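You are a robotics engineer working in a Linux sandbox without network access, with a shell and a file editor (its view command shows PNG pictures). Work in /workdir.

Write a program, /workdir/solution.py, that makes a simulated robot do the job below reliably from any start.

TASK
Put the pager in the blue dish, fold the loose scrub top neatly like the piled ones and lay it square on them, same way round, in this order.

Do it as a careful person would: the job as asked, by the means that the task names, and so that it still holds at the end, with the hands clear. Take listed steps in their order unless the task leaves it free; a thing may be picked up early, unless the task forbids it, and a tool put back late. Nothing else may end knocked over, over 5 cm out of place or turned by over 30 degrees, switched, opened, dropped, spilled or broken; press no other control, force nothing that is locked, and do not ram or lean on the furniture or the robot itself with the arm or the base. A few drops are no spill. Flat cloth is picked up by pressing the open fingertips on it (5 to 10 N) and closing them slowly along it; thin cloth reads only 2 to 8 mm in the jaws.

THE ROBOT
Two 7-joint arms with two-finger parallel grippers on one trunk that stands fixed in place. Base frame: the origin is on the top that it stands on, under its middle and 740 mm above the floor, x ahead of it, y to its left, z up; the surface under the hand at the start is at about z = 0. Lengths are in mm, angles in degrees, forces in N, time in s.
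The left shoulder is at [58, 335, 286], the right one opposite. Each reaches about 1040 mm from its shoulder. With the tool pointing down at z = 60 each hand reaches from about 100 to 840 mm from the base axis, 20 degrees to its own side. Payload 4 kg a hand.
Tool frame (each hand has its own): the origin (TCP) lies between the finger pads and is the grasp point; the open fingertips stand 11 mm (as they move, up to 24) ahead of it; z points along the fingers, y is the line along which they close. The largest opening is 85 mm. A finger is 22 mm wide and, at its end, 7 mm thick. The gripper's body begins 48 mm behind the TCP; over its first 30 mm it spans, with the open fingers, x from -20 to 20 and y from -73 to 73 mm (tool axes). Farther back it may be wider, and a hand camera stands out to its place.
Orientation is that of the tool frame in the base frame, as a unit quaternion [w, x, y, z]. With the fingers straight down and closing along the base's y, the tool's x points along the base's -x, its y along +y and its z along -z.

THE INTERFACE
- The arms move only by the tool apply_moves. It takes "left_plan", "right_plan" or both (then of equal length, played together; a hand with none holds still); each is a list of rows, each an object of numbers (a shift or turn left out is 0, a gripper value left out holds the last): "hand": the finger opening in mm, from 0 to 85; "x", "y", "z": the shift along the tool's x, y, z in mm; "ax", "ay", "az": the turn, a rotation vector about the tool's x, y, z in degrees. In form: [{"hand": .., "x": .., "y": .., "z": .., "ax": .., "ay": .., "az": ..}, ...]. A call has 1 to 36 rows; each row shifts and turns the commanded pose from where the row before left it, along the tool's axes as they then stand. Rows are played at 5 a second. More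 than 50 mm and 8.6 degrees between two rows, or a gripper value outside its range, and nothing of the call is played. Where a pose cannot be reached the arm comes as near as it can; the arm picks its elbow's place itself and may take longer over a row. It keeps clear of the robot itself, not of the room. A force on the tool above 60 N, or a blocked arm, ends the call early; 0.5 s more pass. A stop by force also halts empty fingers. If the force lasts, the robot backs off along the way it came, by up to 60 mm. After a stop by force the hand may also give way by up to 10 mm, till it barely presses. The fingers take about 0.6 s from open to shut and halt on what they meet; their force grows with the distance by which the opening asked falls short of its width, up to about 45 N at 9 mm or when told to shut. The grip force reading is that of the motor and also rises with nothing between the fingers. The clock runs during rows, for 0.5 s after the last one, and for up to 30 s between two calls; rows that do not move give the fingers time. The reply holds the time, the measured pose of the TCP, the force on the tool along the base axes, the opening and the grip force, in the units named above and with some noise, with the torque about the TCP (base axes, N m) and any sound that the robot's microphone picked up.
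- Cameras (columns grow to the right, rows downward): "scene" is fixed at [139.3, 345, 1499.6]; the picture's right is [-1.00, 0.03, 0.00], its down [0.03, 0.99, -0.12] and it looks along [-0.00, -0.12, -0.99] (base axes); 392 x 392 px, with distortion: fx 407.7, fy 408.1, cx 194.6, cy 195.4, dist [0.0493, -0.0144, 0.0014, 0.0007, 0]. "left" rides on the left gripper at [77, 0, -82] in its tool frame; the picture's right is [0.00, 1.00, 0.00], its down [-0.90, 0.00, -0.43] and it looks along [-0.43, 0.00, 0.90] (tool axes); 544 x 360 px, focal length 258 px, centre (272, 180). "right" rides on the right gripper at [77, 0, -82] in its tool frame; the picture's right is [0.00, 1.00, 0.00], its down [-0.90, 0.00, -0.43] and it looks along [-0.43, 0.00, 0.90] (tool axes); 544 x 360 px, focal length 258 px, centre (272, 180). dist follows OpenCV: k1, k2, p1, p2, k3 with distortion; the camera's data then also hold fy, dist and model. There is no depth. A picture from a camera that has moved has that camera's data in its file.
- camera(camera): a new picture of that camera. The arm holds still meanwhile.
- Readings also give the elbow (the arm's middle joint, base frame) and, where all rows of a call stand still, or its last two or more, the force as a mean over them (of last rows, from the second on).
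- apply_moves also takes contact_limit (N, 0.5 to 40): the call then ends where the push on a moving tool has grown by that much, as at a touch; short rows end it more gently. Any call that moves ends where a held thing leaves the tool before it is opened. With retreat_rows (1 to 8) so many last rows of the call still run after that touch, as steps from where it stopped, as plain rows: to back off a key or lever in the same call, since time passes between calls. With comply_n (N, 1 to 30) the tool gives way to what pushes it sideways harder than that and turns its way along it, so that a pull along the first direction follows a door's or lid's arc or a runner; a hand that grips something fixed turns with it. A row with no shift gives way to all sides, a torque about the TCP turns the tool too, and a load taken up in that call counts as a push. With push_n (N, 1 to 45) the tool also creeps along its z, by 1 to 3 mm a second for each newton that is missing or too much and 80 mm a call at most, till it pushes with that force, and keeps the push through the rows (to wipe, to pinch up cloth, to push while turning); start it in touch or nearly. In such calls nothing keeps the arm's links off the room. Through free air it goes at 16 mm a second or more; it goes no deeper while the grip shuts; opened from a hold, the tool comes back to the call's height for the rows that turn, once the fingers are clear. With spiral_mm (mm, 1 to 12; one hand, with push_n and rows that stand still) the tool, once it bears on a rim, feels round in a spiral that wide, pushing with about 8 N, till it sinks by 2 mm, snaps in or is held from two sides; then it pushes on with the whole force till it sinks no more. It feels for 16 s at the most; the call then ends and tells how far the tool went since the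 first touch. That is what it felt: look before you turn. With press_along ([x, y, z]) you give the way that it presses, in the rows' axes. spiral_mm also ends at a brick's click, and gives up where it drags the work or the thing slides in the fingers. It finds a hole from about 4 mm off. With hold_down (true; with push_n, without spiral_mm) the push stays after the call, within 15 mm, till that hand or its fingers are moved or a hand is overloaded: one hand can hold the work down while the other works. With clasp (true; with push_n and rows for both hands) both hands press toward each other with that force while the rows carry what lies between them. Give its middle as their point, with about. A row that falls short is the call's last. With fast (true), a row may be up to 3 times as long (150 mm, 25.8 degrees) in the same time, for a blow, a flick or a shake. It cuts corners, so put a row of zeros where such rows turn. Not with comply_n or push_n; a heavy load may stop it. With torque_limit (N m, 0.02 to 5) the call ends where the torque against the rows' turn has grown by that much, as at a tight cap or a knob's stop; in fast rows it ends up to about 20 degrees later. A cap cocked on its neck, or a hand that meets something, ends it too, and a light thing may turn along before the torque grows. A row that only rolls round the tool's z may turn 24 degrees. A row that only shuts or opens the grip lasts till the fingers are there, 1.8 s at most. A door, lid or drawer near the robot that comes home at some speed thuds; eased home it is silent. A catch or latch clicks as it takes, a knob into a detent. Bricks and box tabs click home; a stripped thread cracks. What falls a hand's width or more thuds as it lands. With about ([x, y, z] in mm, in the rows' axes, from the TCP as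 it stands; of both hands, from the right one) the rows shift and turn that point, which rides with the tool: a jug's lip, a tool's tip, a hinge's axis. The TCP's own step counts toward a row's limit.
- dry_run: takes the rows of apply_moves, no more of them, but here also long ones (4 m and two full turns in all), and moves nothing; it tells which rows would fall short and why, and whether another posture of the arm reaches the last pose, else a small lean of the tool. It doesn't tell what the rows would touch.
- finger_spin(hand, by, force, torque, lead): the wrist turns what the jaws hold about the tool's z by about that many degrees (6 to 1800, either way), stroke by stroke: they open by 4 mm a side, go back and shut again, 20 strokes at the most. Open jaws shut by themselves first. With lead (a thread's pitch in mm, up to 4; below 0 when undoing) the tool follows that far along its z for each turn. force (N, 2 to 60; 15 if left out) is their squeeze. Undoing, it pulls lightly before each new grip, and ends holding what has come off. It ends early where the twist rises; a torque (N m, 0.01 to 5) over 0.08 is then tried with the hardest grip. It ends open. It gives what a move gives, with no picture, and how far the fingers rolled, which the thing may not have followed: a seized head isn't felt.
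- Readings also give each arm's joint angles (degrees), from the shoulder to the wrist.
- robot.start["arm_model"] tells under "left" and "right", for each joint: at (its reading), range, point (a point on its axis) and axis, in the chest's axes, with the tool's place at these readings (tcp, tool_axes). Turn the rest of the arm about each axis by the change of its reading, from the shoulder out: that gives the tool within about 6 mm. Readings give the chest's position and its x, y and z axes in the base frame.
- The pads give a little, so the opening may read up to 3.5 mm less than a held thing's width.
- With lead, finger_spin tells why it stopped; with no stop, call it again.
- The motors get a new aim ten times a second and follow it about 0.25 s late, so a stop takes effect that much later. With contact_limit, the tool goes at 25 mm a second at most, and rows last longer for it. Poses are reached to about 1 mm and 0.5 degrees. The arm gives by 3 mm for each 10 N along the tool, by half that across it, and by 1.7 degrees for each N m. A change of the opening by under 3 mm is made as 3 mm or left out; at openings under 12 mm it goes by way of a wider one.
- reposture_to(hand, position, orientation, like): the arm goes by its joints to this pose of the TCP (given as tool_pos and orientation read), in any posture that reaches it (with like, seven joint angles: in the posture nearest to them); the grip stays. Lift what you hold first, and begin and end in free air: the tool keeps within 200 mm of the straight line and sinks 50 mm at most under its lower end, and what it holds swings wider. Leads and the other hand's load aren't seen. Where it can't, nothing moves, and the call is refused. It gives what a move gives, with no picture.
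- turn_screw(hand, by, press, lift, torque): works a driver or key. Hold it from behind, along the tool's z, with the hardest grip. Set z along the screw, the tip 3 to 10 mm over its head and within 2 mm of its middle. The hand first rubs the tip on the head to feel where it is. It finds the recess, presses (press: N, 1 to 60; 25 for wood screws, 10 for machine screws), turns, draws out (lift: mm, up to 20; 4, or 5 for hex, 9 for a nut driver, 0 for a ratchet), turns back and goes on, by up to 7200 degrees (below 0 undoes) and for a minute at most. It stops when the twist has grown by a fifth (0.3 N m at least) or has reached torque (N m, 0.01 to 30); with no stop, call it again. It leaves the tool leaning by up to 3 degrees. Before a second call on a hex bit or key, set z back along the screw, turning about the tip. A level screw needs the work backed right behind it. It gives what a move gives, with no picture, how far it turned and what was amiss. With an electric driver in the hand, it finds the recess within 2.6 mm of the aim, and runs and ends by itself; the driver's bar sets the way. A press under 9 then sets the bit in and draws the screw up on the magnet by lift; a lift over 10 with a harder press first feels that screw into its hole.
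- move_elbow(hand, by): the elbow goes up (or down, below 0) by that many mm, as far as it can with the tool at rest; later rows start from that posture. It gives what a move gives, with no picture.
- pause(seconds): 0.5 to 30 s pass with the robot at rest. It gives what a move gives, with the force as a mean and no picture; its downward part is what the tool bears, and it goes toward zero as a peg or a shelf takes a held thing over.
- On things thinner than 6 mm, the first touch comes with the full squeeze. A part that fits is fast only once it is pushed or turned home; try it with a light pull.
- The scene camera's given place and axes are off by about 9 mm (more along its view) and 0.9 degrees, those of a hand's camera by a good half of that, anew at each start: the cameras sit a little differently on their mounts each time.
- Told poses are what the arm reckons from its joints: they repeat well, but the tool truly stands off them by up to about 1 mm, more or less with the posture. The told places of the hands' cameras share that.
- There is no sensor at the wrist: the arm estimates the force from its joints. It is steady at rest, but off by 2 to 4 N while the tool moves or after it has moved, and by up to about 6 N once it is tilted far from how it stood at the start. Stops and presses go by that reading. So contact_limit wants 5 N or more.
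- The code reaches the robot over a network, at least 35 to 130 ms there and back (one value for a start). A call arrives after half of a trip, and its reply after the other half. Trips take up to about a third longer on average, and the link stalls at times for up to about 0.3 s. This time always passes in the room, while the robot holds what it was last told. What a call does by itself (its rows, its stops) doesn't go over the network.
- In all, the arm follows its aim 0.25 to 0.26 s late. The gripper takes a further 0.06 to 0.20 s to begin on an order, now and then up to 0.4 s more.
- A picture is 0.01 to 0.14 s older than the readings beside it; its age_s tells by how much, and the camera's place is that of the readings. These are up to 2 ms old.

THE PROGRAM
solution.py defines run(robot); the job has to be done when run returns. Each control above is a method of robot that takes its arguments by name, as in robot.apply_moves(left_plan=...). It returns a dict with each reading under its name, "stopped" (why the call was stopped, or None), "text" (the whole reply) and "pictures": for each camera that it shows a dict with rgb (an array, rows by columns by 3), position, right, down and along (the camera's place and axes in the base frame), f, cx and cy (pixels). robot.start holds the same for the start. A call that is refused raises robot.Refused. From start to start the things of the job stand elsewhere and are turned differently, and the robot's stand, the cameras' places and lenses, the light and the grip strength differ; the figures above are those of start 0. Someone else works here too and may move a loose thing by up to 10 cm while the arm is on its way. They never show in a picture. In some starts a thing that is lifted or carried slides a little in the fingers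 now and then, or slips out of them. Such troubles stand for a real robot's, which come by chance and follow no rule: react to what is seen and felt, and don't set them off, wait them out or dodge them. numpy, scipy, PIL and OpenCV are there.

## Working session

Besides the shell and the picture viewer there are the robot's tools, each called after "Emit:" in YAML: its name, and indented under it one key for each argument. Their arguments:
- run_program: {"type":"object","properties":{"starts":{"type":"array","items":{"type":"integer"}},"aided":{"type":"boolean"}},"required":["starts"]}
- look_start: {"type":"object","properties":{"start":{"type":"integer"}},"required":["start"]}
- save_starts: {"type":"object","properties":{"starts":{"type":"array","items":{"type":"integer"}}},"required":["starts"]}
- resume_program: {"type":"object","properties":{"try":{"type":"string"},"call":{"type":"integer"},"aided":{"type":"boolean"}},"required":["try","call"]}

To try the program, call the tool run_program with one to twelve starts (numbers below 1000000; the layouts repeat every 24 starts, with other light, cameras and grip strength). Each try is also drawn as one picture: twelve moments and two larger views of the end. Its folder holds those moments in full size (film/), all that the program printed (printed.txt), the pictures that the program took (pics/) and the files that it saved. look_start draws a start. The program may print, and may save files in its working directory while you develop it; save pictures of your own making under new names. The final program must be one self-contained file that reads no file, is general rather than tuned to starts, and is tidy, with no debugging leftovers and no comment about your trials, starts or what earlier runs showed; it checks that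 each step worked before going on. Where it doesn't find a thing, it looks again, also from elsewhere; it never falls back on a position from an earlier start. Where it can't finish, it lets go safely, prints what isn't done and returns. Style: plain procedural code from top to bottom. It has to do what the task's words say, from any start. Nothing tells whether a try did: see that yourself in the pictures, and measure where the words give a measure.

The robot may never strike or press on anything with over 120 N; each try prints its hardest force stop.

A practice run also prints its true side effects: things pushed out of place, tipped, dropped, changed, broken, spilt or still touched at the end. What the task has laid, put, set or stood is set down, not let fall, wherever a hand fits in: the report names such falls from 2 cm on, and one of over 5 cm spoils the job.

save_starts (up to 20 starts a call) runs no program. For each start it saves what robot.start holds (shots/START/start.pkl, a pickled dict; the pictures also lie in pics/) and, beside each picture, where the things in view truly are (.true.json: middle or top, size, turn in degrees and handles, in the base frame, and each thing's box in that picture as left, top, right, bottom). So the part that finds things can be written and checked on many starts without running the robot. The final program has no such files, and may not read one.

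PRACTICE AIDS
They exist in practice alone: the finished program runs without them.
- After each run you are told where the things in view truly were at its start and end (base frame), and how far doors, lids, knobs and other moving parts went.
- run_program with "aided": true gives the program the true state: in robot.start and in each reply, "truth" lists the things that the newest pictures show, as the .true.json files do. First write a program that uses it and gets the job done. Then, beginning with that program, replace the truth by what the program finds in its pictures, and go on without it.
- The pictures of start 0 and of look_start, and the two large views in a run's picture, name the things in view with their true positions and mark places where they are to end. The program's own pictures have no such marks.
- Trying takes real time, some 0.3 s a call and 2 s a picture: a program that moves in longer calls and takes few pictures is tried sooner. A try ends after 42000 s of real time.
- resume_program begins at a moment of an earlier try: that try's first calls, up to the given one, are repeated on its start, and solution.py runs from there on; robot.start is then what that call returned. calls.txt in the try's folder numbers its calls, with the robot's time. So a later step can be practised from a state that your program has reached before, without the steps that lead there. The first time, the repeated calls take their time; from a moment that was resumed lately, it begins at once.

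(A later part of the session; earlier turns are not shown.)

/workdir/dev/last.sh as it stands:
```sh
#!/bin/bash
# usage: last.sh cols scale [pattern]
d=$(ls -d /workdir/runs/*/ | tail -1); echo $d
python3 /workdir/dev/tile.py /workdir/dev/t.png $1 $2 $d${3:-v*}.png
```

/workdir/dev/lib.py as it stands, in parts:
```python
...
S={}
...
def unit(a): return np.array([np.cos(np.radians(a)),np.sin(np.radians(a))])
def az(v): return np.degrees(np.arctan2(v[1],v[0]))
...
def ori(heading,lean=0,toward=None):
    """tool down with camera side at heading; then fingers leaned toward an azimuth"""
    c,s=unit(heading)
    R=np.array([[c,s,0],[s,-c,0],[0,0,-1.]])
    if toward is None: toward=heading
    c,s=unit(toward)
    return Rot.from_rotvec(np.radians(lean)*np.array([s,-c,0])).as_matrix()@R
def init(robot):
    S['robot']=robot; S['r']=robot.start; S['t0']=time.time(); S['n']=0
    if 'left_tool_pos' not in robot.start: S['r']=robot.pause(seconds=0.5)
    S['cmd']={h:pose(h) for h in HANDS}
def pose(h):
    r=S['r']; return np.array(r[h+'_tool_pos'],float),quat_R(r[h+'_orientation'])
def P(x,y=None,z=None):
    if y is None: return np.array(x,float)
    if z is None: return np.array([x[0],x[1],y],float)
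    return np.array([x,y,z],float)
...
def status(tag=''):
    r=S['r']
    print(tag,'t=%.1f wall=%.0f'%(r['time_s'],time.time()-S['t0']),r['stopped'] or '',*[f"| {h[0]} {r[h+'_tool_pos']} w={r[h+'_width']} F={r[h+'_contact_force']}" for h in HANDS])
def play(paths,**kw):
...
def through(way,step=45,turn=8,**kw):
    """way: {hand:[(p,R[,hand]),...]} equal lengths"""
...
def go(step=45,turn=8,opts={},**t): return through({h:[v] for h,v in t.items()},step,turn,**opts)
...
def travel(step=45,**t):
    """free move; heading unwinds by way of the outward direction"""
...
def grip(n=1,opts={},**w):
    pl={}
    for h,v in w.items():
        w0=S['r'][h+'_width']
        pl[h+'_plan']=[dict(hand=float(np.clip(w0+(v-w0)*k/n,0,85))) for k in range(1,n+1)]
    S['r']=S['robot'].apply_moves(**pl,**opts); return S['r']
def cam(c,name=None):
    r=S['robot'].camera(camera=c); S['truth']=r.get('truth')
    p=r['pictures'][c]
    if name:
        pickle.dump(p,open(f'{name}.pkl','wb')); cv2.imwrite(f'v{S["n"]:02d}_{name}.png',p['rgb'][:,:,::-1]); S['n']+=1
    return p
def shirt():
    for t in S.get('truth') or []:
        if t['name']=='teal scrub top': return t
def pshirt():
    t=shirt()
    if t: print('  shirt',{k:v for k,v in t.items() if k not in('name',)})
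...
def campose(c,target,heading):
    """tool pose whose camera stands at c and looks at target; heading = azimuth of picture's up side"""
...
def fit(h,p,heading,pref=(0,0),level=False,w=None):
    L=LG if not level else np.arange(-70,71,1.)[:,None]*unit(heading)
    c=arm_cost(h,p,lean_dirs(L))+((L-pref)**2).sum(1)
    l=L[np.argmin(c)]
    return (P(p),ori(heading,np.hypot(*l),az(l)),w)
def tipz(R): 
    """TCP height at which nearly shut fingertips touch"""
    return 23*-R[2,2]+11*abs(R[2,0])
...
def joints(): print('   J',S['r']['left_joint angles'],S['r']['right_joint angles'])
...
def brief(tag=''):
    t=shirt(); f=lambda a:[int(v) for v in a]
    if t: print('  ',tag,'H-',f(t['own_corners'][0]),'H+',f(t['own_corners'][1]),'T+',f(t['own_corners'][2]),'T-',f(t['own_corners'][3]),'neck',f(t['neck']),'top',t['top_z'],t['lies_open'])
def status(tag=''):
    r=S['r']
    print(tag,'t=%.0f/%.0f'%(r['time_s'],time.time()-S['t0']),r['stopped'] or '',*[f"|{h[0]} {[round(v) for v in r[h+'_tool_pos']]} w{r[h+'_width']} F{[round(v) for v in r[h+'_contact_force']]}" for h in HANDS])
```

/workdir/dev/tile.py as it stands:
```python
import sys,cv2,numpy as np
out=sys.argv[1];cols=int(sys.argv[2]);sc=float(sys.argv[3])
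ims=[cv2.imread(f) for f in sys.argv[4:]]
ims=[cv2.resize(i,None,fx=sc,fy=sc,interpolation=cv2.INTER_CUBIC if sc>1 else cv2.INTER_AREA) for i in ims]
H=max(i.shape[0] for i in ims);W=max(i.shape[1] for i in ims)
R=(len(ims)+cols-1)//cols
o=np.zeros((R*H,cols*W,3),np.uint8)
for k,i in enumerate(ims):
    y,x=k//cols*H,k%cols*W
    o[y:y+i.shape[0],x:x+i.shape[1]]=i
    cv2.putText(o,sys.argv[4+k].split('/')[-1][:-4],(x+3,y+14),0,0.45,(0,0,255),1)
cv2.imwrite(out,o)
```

View /workdir/dev/t.png

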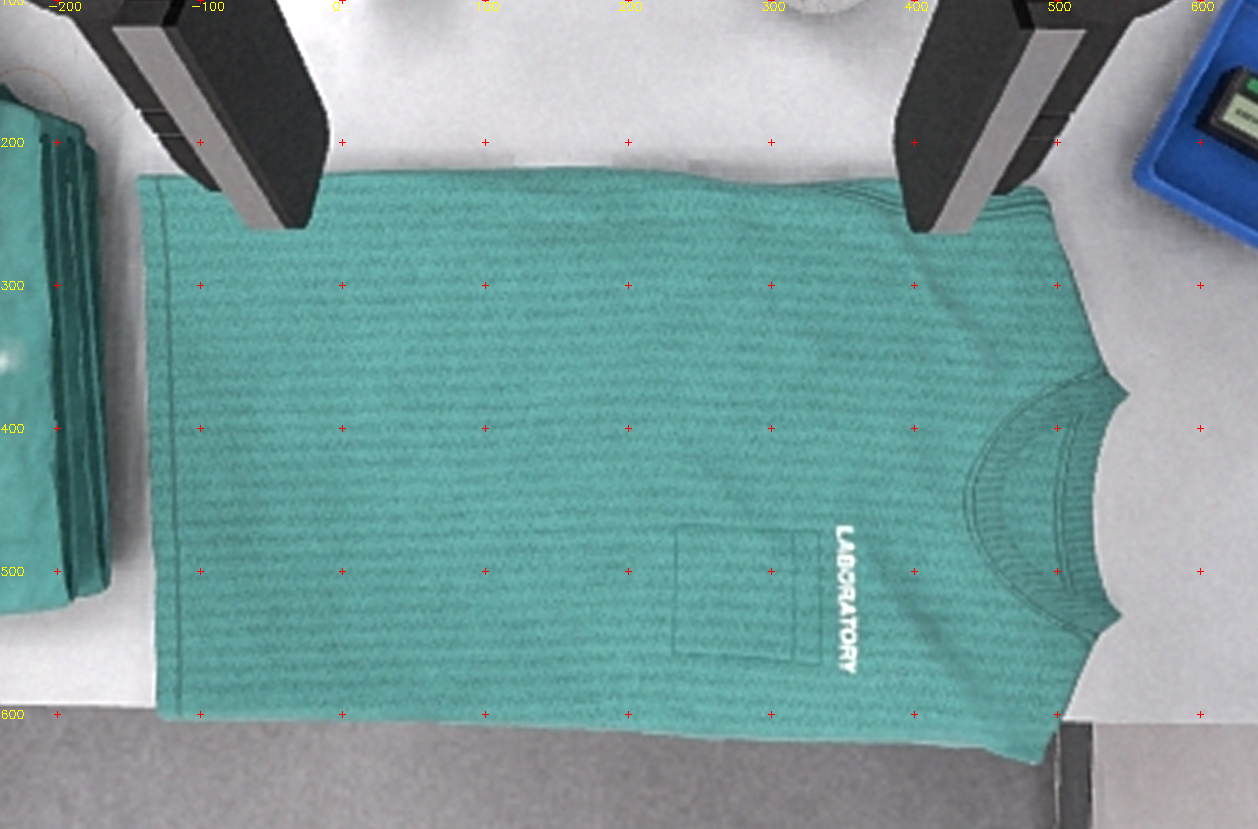

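```bash
cd /workdir; cat >> dev/lib.py <<'E'
def pinch(spots,opening=36,n=6,push=7,z0=1.5):
    T={}
    for h,(xy,hd) in spots.items():
        R=fit(h,P(xy,22),hd,level=True)[1]
        T[h]=(P(np.array(xy)-20*R[:2,2],z0+tipz(R)),R)
    travel(**{h:(p+[0,0,70],R,opening) for h,(p,R) in T.items()})
    through({h:[(p+[0,0,10],R),(p+[0,0,4],R),(p,R)] for h,(p,R) in T.items()},step=30); status('down')
    pl={h+'_plan':[dict(hand=opening*(1-k/n)) for k in range(0,n+1)]+[dict(hand=0)] for h in T}
    S['r']=S['robot'].apply_moves(**pl,push_n=push); status('pinch')
def overview(name='over',c=(400,200)):
    travel(left=campose([c[0]-60,c[1],580],[c[0]-40,c[1],0],0)+(85,),right=(P(450,-400,250),ori(60)))
    p=cam('left',name); brief(name); return p
def fold_under(L,Rr,d,lift=245,back=200,end=0,step=35,zend=32):
    """d: unit xy from fold line toward body"""
    L,Rr,d=np.array(L,float),np.array(Rr,float),np.array(d,float)
    hd=az(L-Rr); e=unit(hd)
    pinch({'left':(L,hd),'right':(Rr,hd)})
    pts=[(20,60),(back,lift+24)]
    W=lambda pts:{h:[fit(h,P(q+d*s,z),hd) for s,z in pts] for h,q in (('left',L+2*e),('right',Rr-2*e))}
    through(W(pts),step=step); status('up'); cam('scene','up'); cam('right','up_r'); brief()
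    through(W([(end+25,zend+6),(end,zend)]),step=step); status('laid'); cam('right','laid_r')
    grip(1,left=30,right=30)
    go(left=(pose('left')[0]+P(-10*d,70),None),right=(pose('right')[0]+P(-10*d,70),None))
E
cat > solution.py <<'E'
import sys; sys.path.insert(0,'/workdir/dev')
from lib import *
def run(robot):
    init(robot)
    travel(left=(P(330,505,200),ori(90)),right=(P(330,-120,200),ori(90)))
    fold_under((313,505),(309,-120),(1,0),back=210,end=-50)
    overview('near')
    n=np.array(shirt()['neck'][:2])
    fold_under(n+(140,-20),n+(136,-645),(-1,0),back=245,end=-5)
    overview('far')
    n=np.array(shirt()['neck'][:2]); y=n[1]-345
    pinch({'left':((n[0]+115,y),180),'right':((n[0]-115,y),180)}) if 0 else None
E
```

```text
(no output)
```

Emit:
resume_program:
  try: "runs/009_start0"
  call: 32
  aided: true

```text
start 0: the program ran to its end; ended at 118 s after 25 calls; force stops 0; side effects: none; picture: runs/010_start0/film.png
truly, at the start (base frame, mm): pager middle [153.0, -58.0, 10.0], turned 83.0 degrees; dish top [181.0, 627.0, 4.0], turned 62.0 degrees; teal scrub top middle [327.0, 241.0, 7.0], its own corners (two of the hem, then the upper outer ends) [[579.0, 374.0, 2.0], [370.0, -76.0, 2.0], [387.0, -66.0, 5.0], [279.0, 303.0, 9.0]], the middle of its top edge [513.0, 298.0, 6.0], 49% lying open; blue dish middle [181.0, 627.0, 13.0], turned 62.0 degrees; folded teal scrub top middle [349.0, -310.0, 49.0], turned 95.0 degrees; folded teal scrub top middle [340.0, -312.0, 29.0], turned 96.0 degrees; folded teal scrub top middle [334.0, -316.0, 9.0], turned 93.0 degrees
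truly, at the end (base frame, mm): pager middle [181.0, 629.0, 14.0], turned -118.0 degrees; dish top [181.0, 627.0, 4.0], turned 62.0 degrees; teal scrub top middle [398.0, 219.0, 6.0], its own corners (two of the hem, then the upper outer ends) [[308.0, -146.0, 2.0], [447.0, -142.0, 2.0], [332.0, 409.0, 5.0], [449.0, 391.0, 2.0]], the middle of its top edge [409.0, 526.0, 2.0], 55% lying open; long red sample tube middle [497.0, -545.0, 59.0], turned 90.0 degrees; folded teal scrub top middle [349.0, -310.0, 49.0], turned 95.0 degrees; folded teal scrub top middle [340.0, -312.0, 29.0], turned 96.0 degrees; short yellow sample tube middle [497.0, -583.0, 46.0], turned 90.0 degrees; folded teal scrub top middle [334.0, -316.0, 9.0], turned 93.0 degrees; short yellow sample tube middle [497.0, -621.0, 46.0], turned 90.0 degrees; long red sample tube middle [497.0, -659.0, 59.0], turned 90.0 degrees; rotor cross middle [342.0, -670.0, 23.0], turned 90.0 degrees
down t=78/12  |l [314, 505, 25] w36.4 F[-1, -2, 6] |r [310, -120, 26] w36.0 F[0, 1, 5]
pinch t=82/61  |l [314, 505, 26] w2.9 F[0, -1, 9] |r [310, -119, 26] w3.6 F[0, -1, 8]
up t=85/100  |l [522, 504, 266] w2.9 F[1, -3, 0] |r [519, -123, 267] w3.6 F[-1, 1, 0]
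    H- [517, -149, 185] H+ [618, -147, -115] T+ [618, 400, -229] T- [515, 400, 38] neck [563, 524, 122] top 257.0 0.26
laid t=89/145  |l [264, 508, 32] w2.9 F[-2, -2, 2] |r [259, -121, 31] w3.6 F[1, 1, 1]
   near H- [306, -147, 2] H+ [623, -147, -14] T+ [636, 392, -140] T- [444, 393, 1] neck [392, 524, 2] top 23.0 0.71
down t=100/186  |l [532, 503, 25] w35.5 F[-2, -1, 3] |r [528, -121, 26] w35.5 F[-1, 1, 4]
pinch t=104/248  |l [532, 503, 26] w3.1 F[-1, -2, 5] |r [529, -121, 26] w4.0 F[-1, 1, 9]
up t=107/345  |l [290, 506, 269] w3.1 F[-1, -1, 2] |r [283, -123, 266] w4.0 F[0, 1, 1]
    H- [305, -147, 2] H+ [308, -146, 151] T+ [313, 410, 27] T- [444, 389, 11] neck [291, 524, 114] top 257.0 0.22
laid t=111/450  |l [536, 506, 32] w2.9 F[-2, -1, 2] |r [533, -122, 32] w4.0 F[0, 2, 3]
   far H- [308, -146, 2] H+ [447, -142, 2] T+ [332, 409, 5] T- [449, 391, 2] neck [409, 526, 2] top 22.0 0.55
```

```bash
cd /workdir; dev/last.sh 4 0.8
```

```text
/workdir/runs/010_start0/
```

View /workdir/dev/t.png

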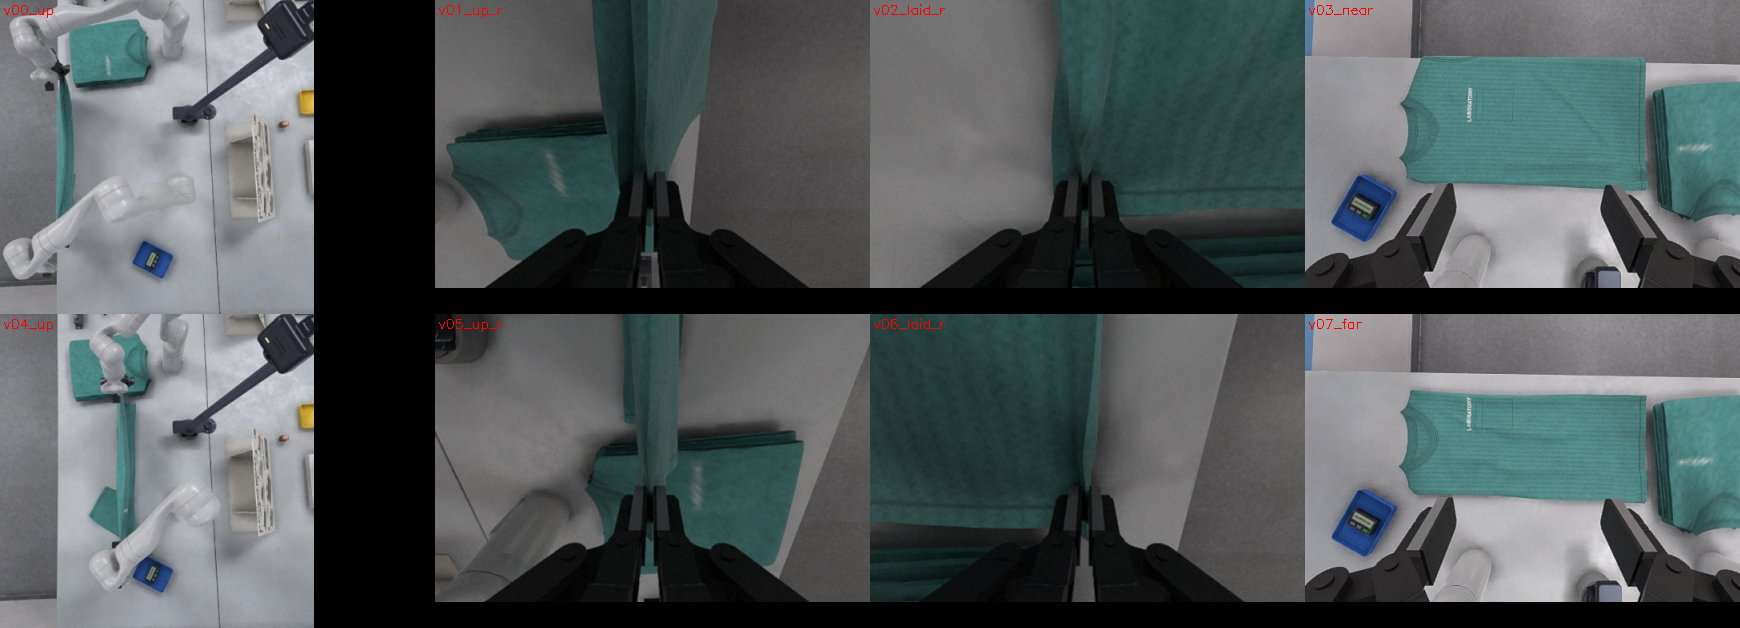

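```bash
cd /workdir; cp solution.py dev/exp_folds1.py
python3 dev/grid.py 150,640,-220,600,5,0.95 runs/010_start0/near.pkl runs/010_start0/far.pkl; tail -3 runs/010_start0/calls.txt; head -2 runs/010_start0/calls.txt
```

```text
55 113.5 s apply_moves
56 117.6 s apply_moves
57 117.7 s camera
1 5.4 s apply_moves
2 8.8 s apply_moves
```

View /workdir/dev/t.png

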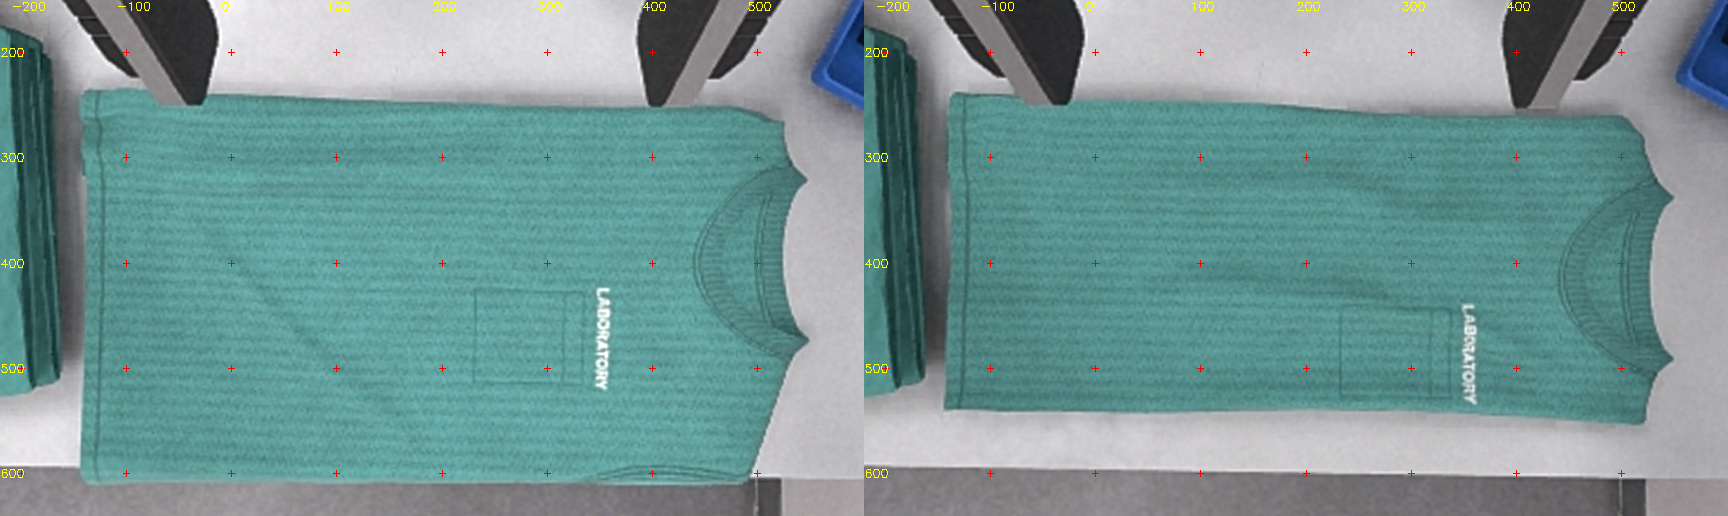

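```bash
cd /workdir; cat > solution.py <<'E'
import sys; sys.path.insert(0,'/workdir/dev')
from lib import *
def run(robot):
    init(robot)
    travel(left=(P(520,185,230),ori(-170)),right=(P(280,0,200),ori(0))); joints()
    pinch({'left':((517,185),-175),'right':((275,185),0)},opening=40,push=8,z0=4); joints()
    cam('left','l');cam('right','r')
    c0=np.array([396,185.]); half=121
    def W(c,z,a,tw=0): 
        e=unit(a)*half
        return fit('left',P(c+e,z),180+a+tw),fit('right',P(c-e,z),a)
    def run_way(ws,step=30,turn=6): through({'left':[w[0] for w in ws],'right':[w[1] for w in ws]},step=step,turn=turn)
    run_way([W(c0,120,0,5),W(c0+[0,-10],260,10),W(c0+[0,-30],400,30),W(c0+[0,-60],470,45)]); status('up'); joints()
    cam('scene','up');cam('left','l');cam('right','r'); brief()
    ax=unit(5); c1=np.array([349,-310.])-186*ax
    run_way([W(np.array([330,-60.]),480,70),W(np.array([240,-250.]),480,90),W(c1-25*ax,465,95)]); status('over'); joints()
    cam('scene','over');cam('left','l'); brief()
    S['r']=robot.pause(seconds=1)
    run_way([W(c1+s*ax,59+24+h,95) for s,h in [(-25,350),(60,278),(170,180)]]); status('half')
    cam('scene','half');cam('left','l'); brief()
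    run_way([W(c1+s*ax,59+24+h,95) for s,h in [(280,80),(340,26),(360,14)]]); status('laid'); joints()
    cam('left','l'); brief()
    grip(1,left=30,right=30)
    go(left=(pose('left')[0]+P(10*ax,80),None),right=(pose('right')[0]+P(10*ax,80),None))
    travel(left=(P(450,250,300),ori(0)),right=campose([320,-310,560],[340,-310,0],0)+(85,))
    cam('right','top'); pshirt()
    travel(left=campose([350,60,260],[350,-250,50],None)+(85,))
    cam('left','side')
E
```

```text
(no output)
```

Emit:
resume_program:
  try: "runs/010_start0"
  call: 57
  aided: true

```text
start 0: the program ran to its end; ended at 161 s after 25 calls; force stops 0; side effects: none; picture: runs/011_start0/film.png
truly, at the start (base frame, mm): pager middle [153.0, -58.0, 10.0], turned 83.0 degrees; dish top [181.0, 627.0, 4.0], turned 62.0 degrees; teal scrub top middle [327.0, 241.0, 7.0], its own corners (two of the hem, then the upper outer ends) [[579.0, 374.0, 2.0], [370.0, -76.0, 2.0], [387.0, -66.0, 5.0], [279.0, 303.0, 9.0]], the middle of its top edge [513.0, 298.0, 6.0], 49% lying open; blue dish middle [181.0, 627.0, 13.0], turned 62.0 degrees; folded teal scrub top middle [349.0, -310.0, 49.0], turned 95.0 degrees; folded teal scrub top middle [340.0, -312.0, 29.0], turned 96.0 degrees; folded teal scrub top middle [334.0, -316.0, 9.0], turned 93.0 degrees
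truly, at the end (base frame, mm): pager middle [181.0, 629.0, 14.0], turned -118.0 degrees; dish top [181.0, 627.0, 4.0], turned 62.0 degrees; teal scrub top middle [357.0, -301.0, 65.0], its own corners (two of the hem, then the upper outer ends) [[232.0, -497.0, 7.0], [232.0, -177.0, 39.0], [225.0, -240.0, 69.0], [256.0, -418.0, 64.0]], the middle of its top edge [185.0, -287.0, 61.0], 34% lying open; folded teal scrub top middle [349.0, -310.0, 49.0], turned 95.0 degrees; folded teal scrub top middle [340.0, -312.0, 29.0], turned 96.0 degrees; folded teal scrub top middle [334.0, -316.0, 9.0], turned 93.0 degrees
   J [3.2, 29.2, -22.3, 85.0, 11.3, 68.2, 143.2] [85.1, 21.2, 38.4, 106.1, -15.0, 58.0, -40.5]
down t=126/13  |l [518, 184, 28] w40.8 F[-1, -2, 2] |r [275, 185, 28] w40.0 F[0, 1, 1]
pinch t=130/64  |l [519, 184, 28] w3.6 F[-1, 0, 8] |r [276, 186, 28] w1.9 F[-2, 1, 8]
   J [6.1, 45.5, -17.8, 99.1, 20.7, 38.2, 140.0] [82.4, 53.3, 28.4, 82.3, -29.8, 51.8, -45.1]
   SHORT right 4.3 0.1 [73.0, 18.3, 27.8, 56.6, -8.5, 104.2, -3.9]
up t=134/138  |l [483, 210, 466] w3.6 F[0, -2, 2] |r [309, 39, 466] w1.9 F[0, 2, -1]
   J [5.4, 19.0, -18.1, 55.0, 6.7, 105.3, 114.3] [73.0, 18.3, 27.8, 56.6, -8.5, 104.2, -3.9]
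    H- [284, 0, 111] H+ [549, 207, 112] T+ [447, 170, 145] T- [335, 72, 159] neck [409, 163, 102] top 456.0 0.11
over t=140/236  |l [128, -208, 464] w3.6 F[-1, -1, 0] |r [149, -449, 464] w1.9 F[0, 0, 0]
   J [74.1, 31.1, -21.4, 37.4, 11.4, 104.9, -3.1] [39.0, -35.9, 26.5, 94.7, 19.3, 117.3, 87.0]
    H- [179, -506, 113] H+ [188, -169, 113] T+ [145, -261, 142] T- [158, -417, 157] neck [131, -293, 101] top 458.0 0.11
half t=145/315  |l [322, -191, 264] w3.6 F[0, -1, 3] |r [343, -432, 263] w1.9 F[-2, 1, 1]
    H- [181, -488, 2] H+ [203, -183, 38] T+ [160, -247, 62] T- [187, -415, 66] neck [150, -289, 8] top 254.0 0.22
laid t=148/371  |l [512, -174, 96] w3.6 F[-1, -3, 1] |r [533, -415, 97] w1.9 F[-3, 2, 1]
   J [42.8, 63.0, -16.8, 42.2, 15.3, 76.0, 30.7] [136.4, -47.5, 128.2, 97.9, 43.6, 57.1, 70.7]
    H- [232, -496, 8] H+ [232, -177, 39] T+ [225, -240, 70] T- [257, -418, 64] neck [185, -287, 61] top 95.0 0.34
  shirt {'centre': [357.0, -301.0, 65.0], 'corners': [[537.0, -429.0, 79.0], [515.0, -157.0, 76.0], [203.0, -160.0, 65.0], [224.0, -492.0, 16.0]], 'top_z': 96.0, 'own_corners': [[232.0, -497.0, 7.0], [232.0, -177.0, 39.0], [225.0, -240.0, 69.0], [256.0, -418.0, 64.0]], 'lies_open': 0.34, 'neck': [185.0, -287.0, 61.0]}
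```

```bash
cd /workdir; dev/last.sh 4 0.8
```

```text
/workdir/runs/011_start0/
```

View /workdir/dev/t.png

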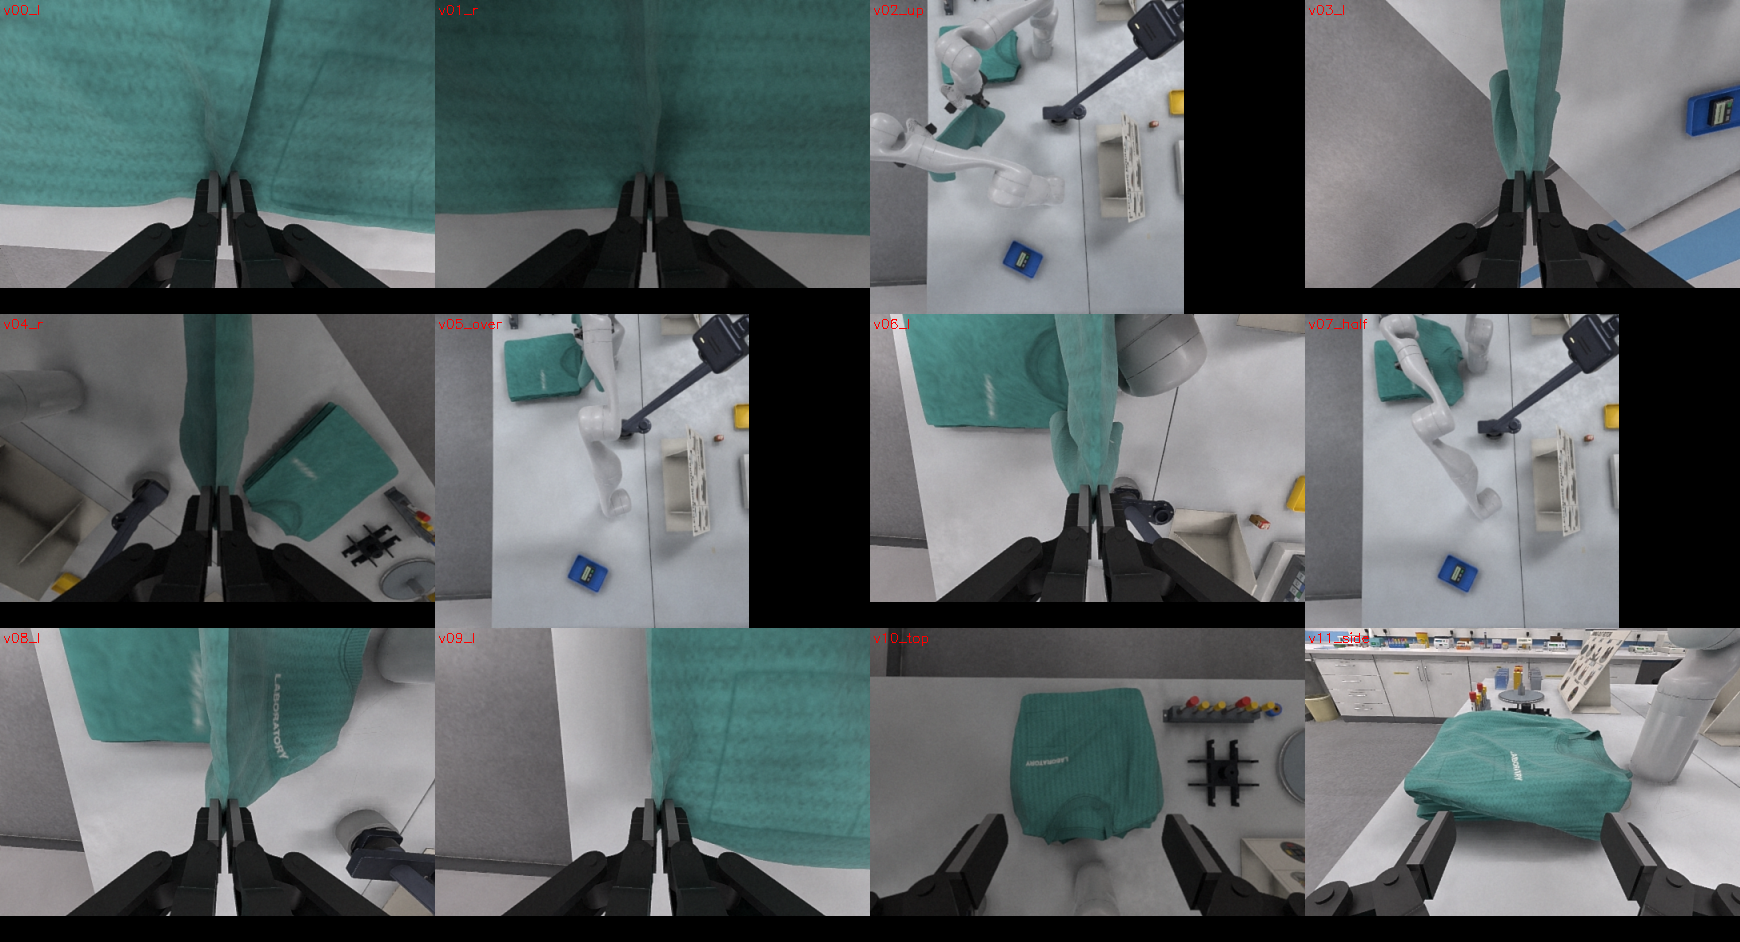

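```bash
cd /workdir; cp solution.py dev/exp_tent1.py
cat > solution.py <<'E'
import sys; sys.path.insert(0,'/workdir/dev')
from lib import *
def run(robot):
    init(robot)
    travel(left=(P(520,190,230),ori(0)),right=(P(280,0,200),ori(0)))
    pinch({'left':((520,190),0),'right':((272,190),0)},opening=50,push=14,z0=4,n=7)
    cam('left','l');cam('right','r')
    RL=pose('left')[1]; RR=ori(0,20,90)
    W=lambda pts:{'left':[(P(520,y,h+24),RL) for y,h in pts],'right':[(P(272,y,h+24),RR) for y,h in pts]}
    through(W([(215,190)]),step=35); status('up'); cam('left','l'); brief()
    play(W([(205,235),(150,272),(45,272),(-35,215),(-80,150),(-105,100),(-120,60),(-130,30),(-135,14)]),fast=True); status('laid'); cam('right','r'); brief()
    grip(1,left=30,right=30)
    go(left=(pose('left')[0]+P(0,-8,80),None),right=(pose('right')[0]+P(0,-8,80),None))
    overview('packet',(400,60)); pshirt()
E
```

```text
(no output)
```

Emit:
resume_program:
  try: "runs/010_start0"
  call: 57
  aided: true

```text
start 0: the program ran to its end; ended at 148 s after 14 calls; force stops 0; side effects: none; picture: runs/012_start0/film.png
truly, at the start (base frame, mm): pager middle [153.0, -58.0, 10.0], turned 83.0 degrees; dish top [181.0, 627.0, 4.0], turned 62.0 degrees; teal scrub top middle [327.0, 241.0, 7.0], its own corners (two of the hem, then the upper outer ends) [[579.0, 374.0, 2.0], [370.0, -76.0, 2.0], [387.0, -66.0, 5.0], [279.0, 303.0, 9.0]], the middle of its top edge [513.0, 298.0, 6.0], 49% lying open; blue dish middle [181.0, 627.0, 13.0], turned 62.0 degrees; folded teal scrub top middle [349.0, -310.0, 49.0], turned 95.0 degrees; folded teal scrub top middle [340.0, -312.0, 29.0], turned 96.0 degrees; folded teal scrub top middle [334.0, -316.0,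 9.0], turned 93.0 degrees
truly, at the end (base frame, mm): pager middle [181.0, 629.0, 14.0], turned -118.0 degrees; dish top [181.0, 627.0, 4.0], turned 62.0 degrees; teal scrub top middle [397.0, -19.0, 14.0], its own corners (two of the hem, then the upper outer ends) [[312.0, 67.0, 1.0], [437.0, 66.0, 2.0], [394.0, 72.0, 19.0], [352.0, 72.0, 14.0]], the middle of its top edge [413.0, 148.0, 2.0], 30% lying open; folded teal scrub top middle [344.0, -317.0, 49.0], turned 93.0 degrees; long red sample tube middle [497.0, -545.0, 59.0], turned 90.0 degrees; folded teal scrub top middle [335.0, -317.0, 29.0], turned 94.0 degrees; folded teal scrub top middle [330.0, -320.0, 9.0], turned 92.0 degrees; short yellow sample tube middle [497.0, -583.0, 46.0], turned 90.0 degrees; short yellow sample tube middle [497.0, -621.0, 46.0], turned 90.0 degrees; long red sample tube middle [497.0, -659.0, 59.0], turned 90.0 degrees; rotor cross middle [342.0, -670.0, 23.0], turned 90.0 degrees
down t=126/20  |l [521, 190, 26] w50.4 F[0, -1, 2] |r [272, 190, 27] w49.9 F[0, 2, 1]
pinch t=135/163  |l [523, 191, 28] w7.6 F[-2, 0, 14] |r [273, 194, 28] w5.2 F[-1, 2, 15]
   SHORT left 7.3 0.5 [0.8, 29.0, -20.4, 89.3, 11.0, 63.7, -23.8]
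   SHORT right 10.6 0.8 [84.0, 32.5, 31.2, 89.2, -34.6, 50.0, -39.3]
up t=137/193  |l [518, 215, 207] w3.6 F[-2, 0, -1] |r [271, 213, 204] w4.3 F[1, 2, -1]
    H- [307, 5, 2] H+ [443, 5, 2] T+ [338, 295, 6] T- [417, 249, 5] neck [418, 425, 2] top 200.0 0.37
   SHORT right 16.2 0.2 [4.0, 31.3, -25.9, 145.1, -116.6, 5.7, 90.9]
laid t=141/250  |l [521, -135, 38] w3.6 F[-3, -2, 3] |r [272, -130, 54] w4.3 F[1, 1, 2]
    H- [312, 66, 1] H+ [437, 66, 2] T+ [394, 71, 19] T- [352, 71, 14] neck [413, 148, 2] top 51.0 0.29
   SHORT right 11.2 2.2 [-48.1, 74.6, -122.9, 100.1, -114.0, -117.2, 175.3]
   packet H- [312, 67, 1] H+ [437, 66, 2] T+ [394, 72, 19] T- [352, 72, 14] neck [413, 148, 2] top 52.0 0.3
  shirt {'centre': [397.0, -19.0, 14.0], 'corners': [[542.0, -152.0, 9.0], [561.0, 133.0, 13.0], [210.0, 103.0, 8.0], [249.0, -143.0, 27.0]], 'top_z': 52.0, 'own_corners': [[312.0, 67.0, 1.0], [437.0, 66.0, 2.0], [394.0, 72.0, 19.0], [352.0, 72.0, 14.0]], 'lies_open': 0.3, 'neck': [413.0, 148.0, 2.0]}
```

```bash
cd /workdir; dev/last.sh 3 0.9
```

```text
/workdir/runs/012_start0/
```

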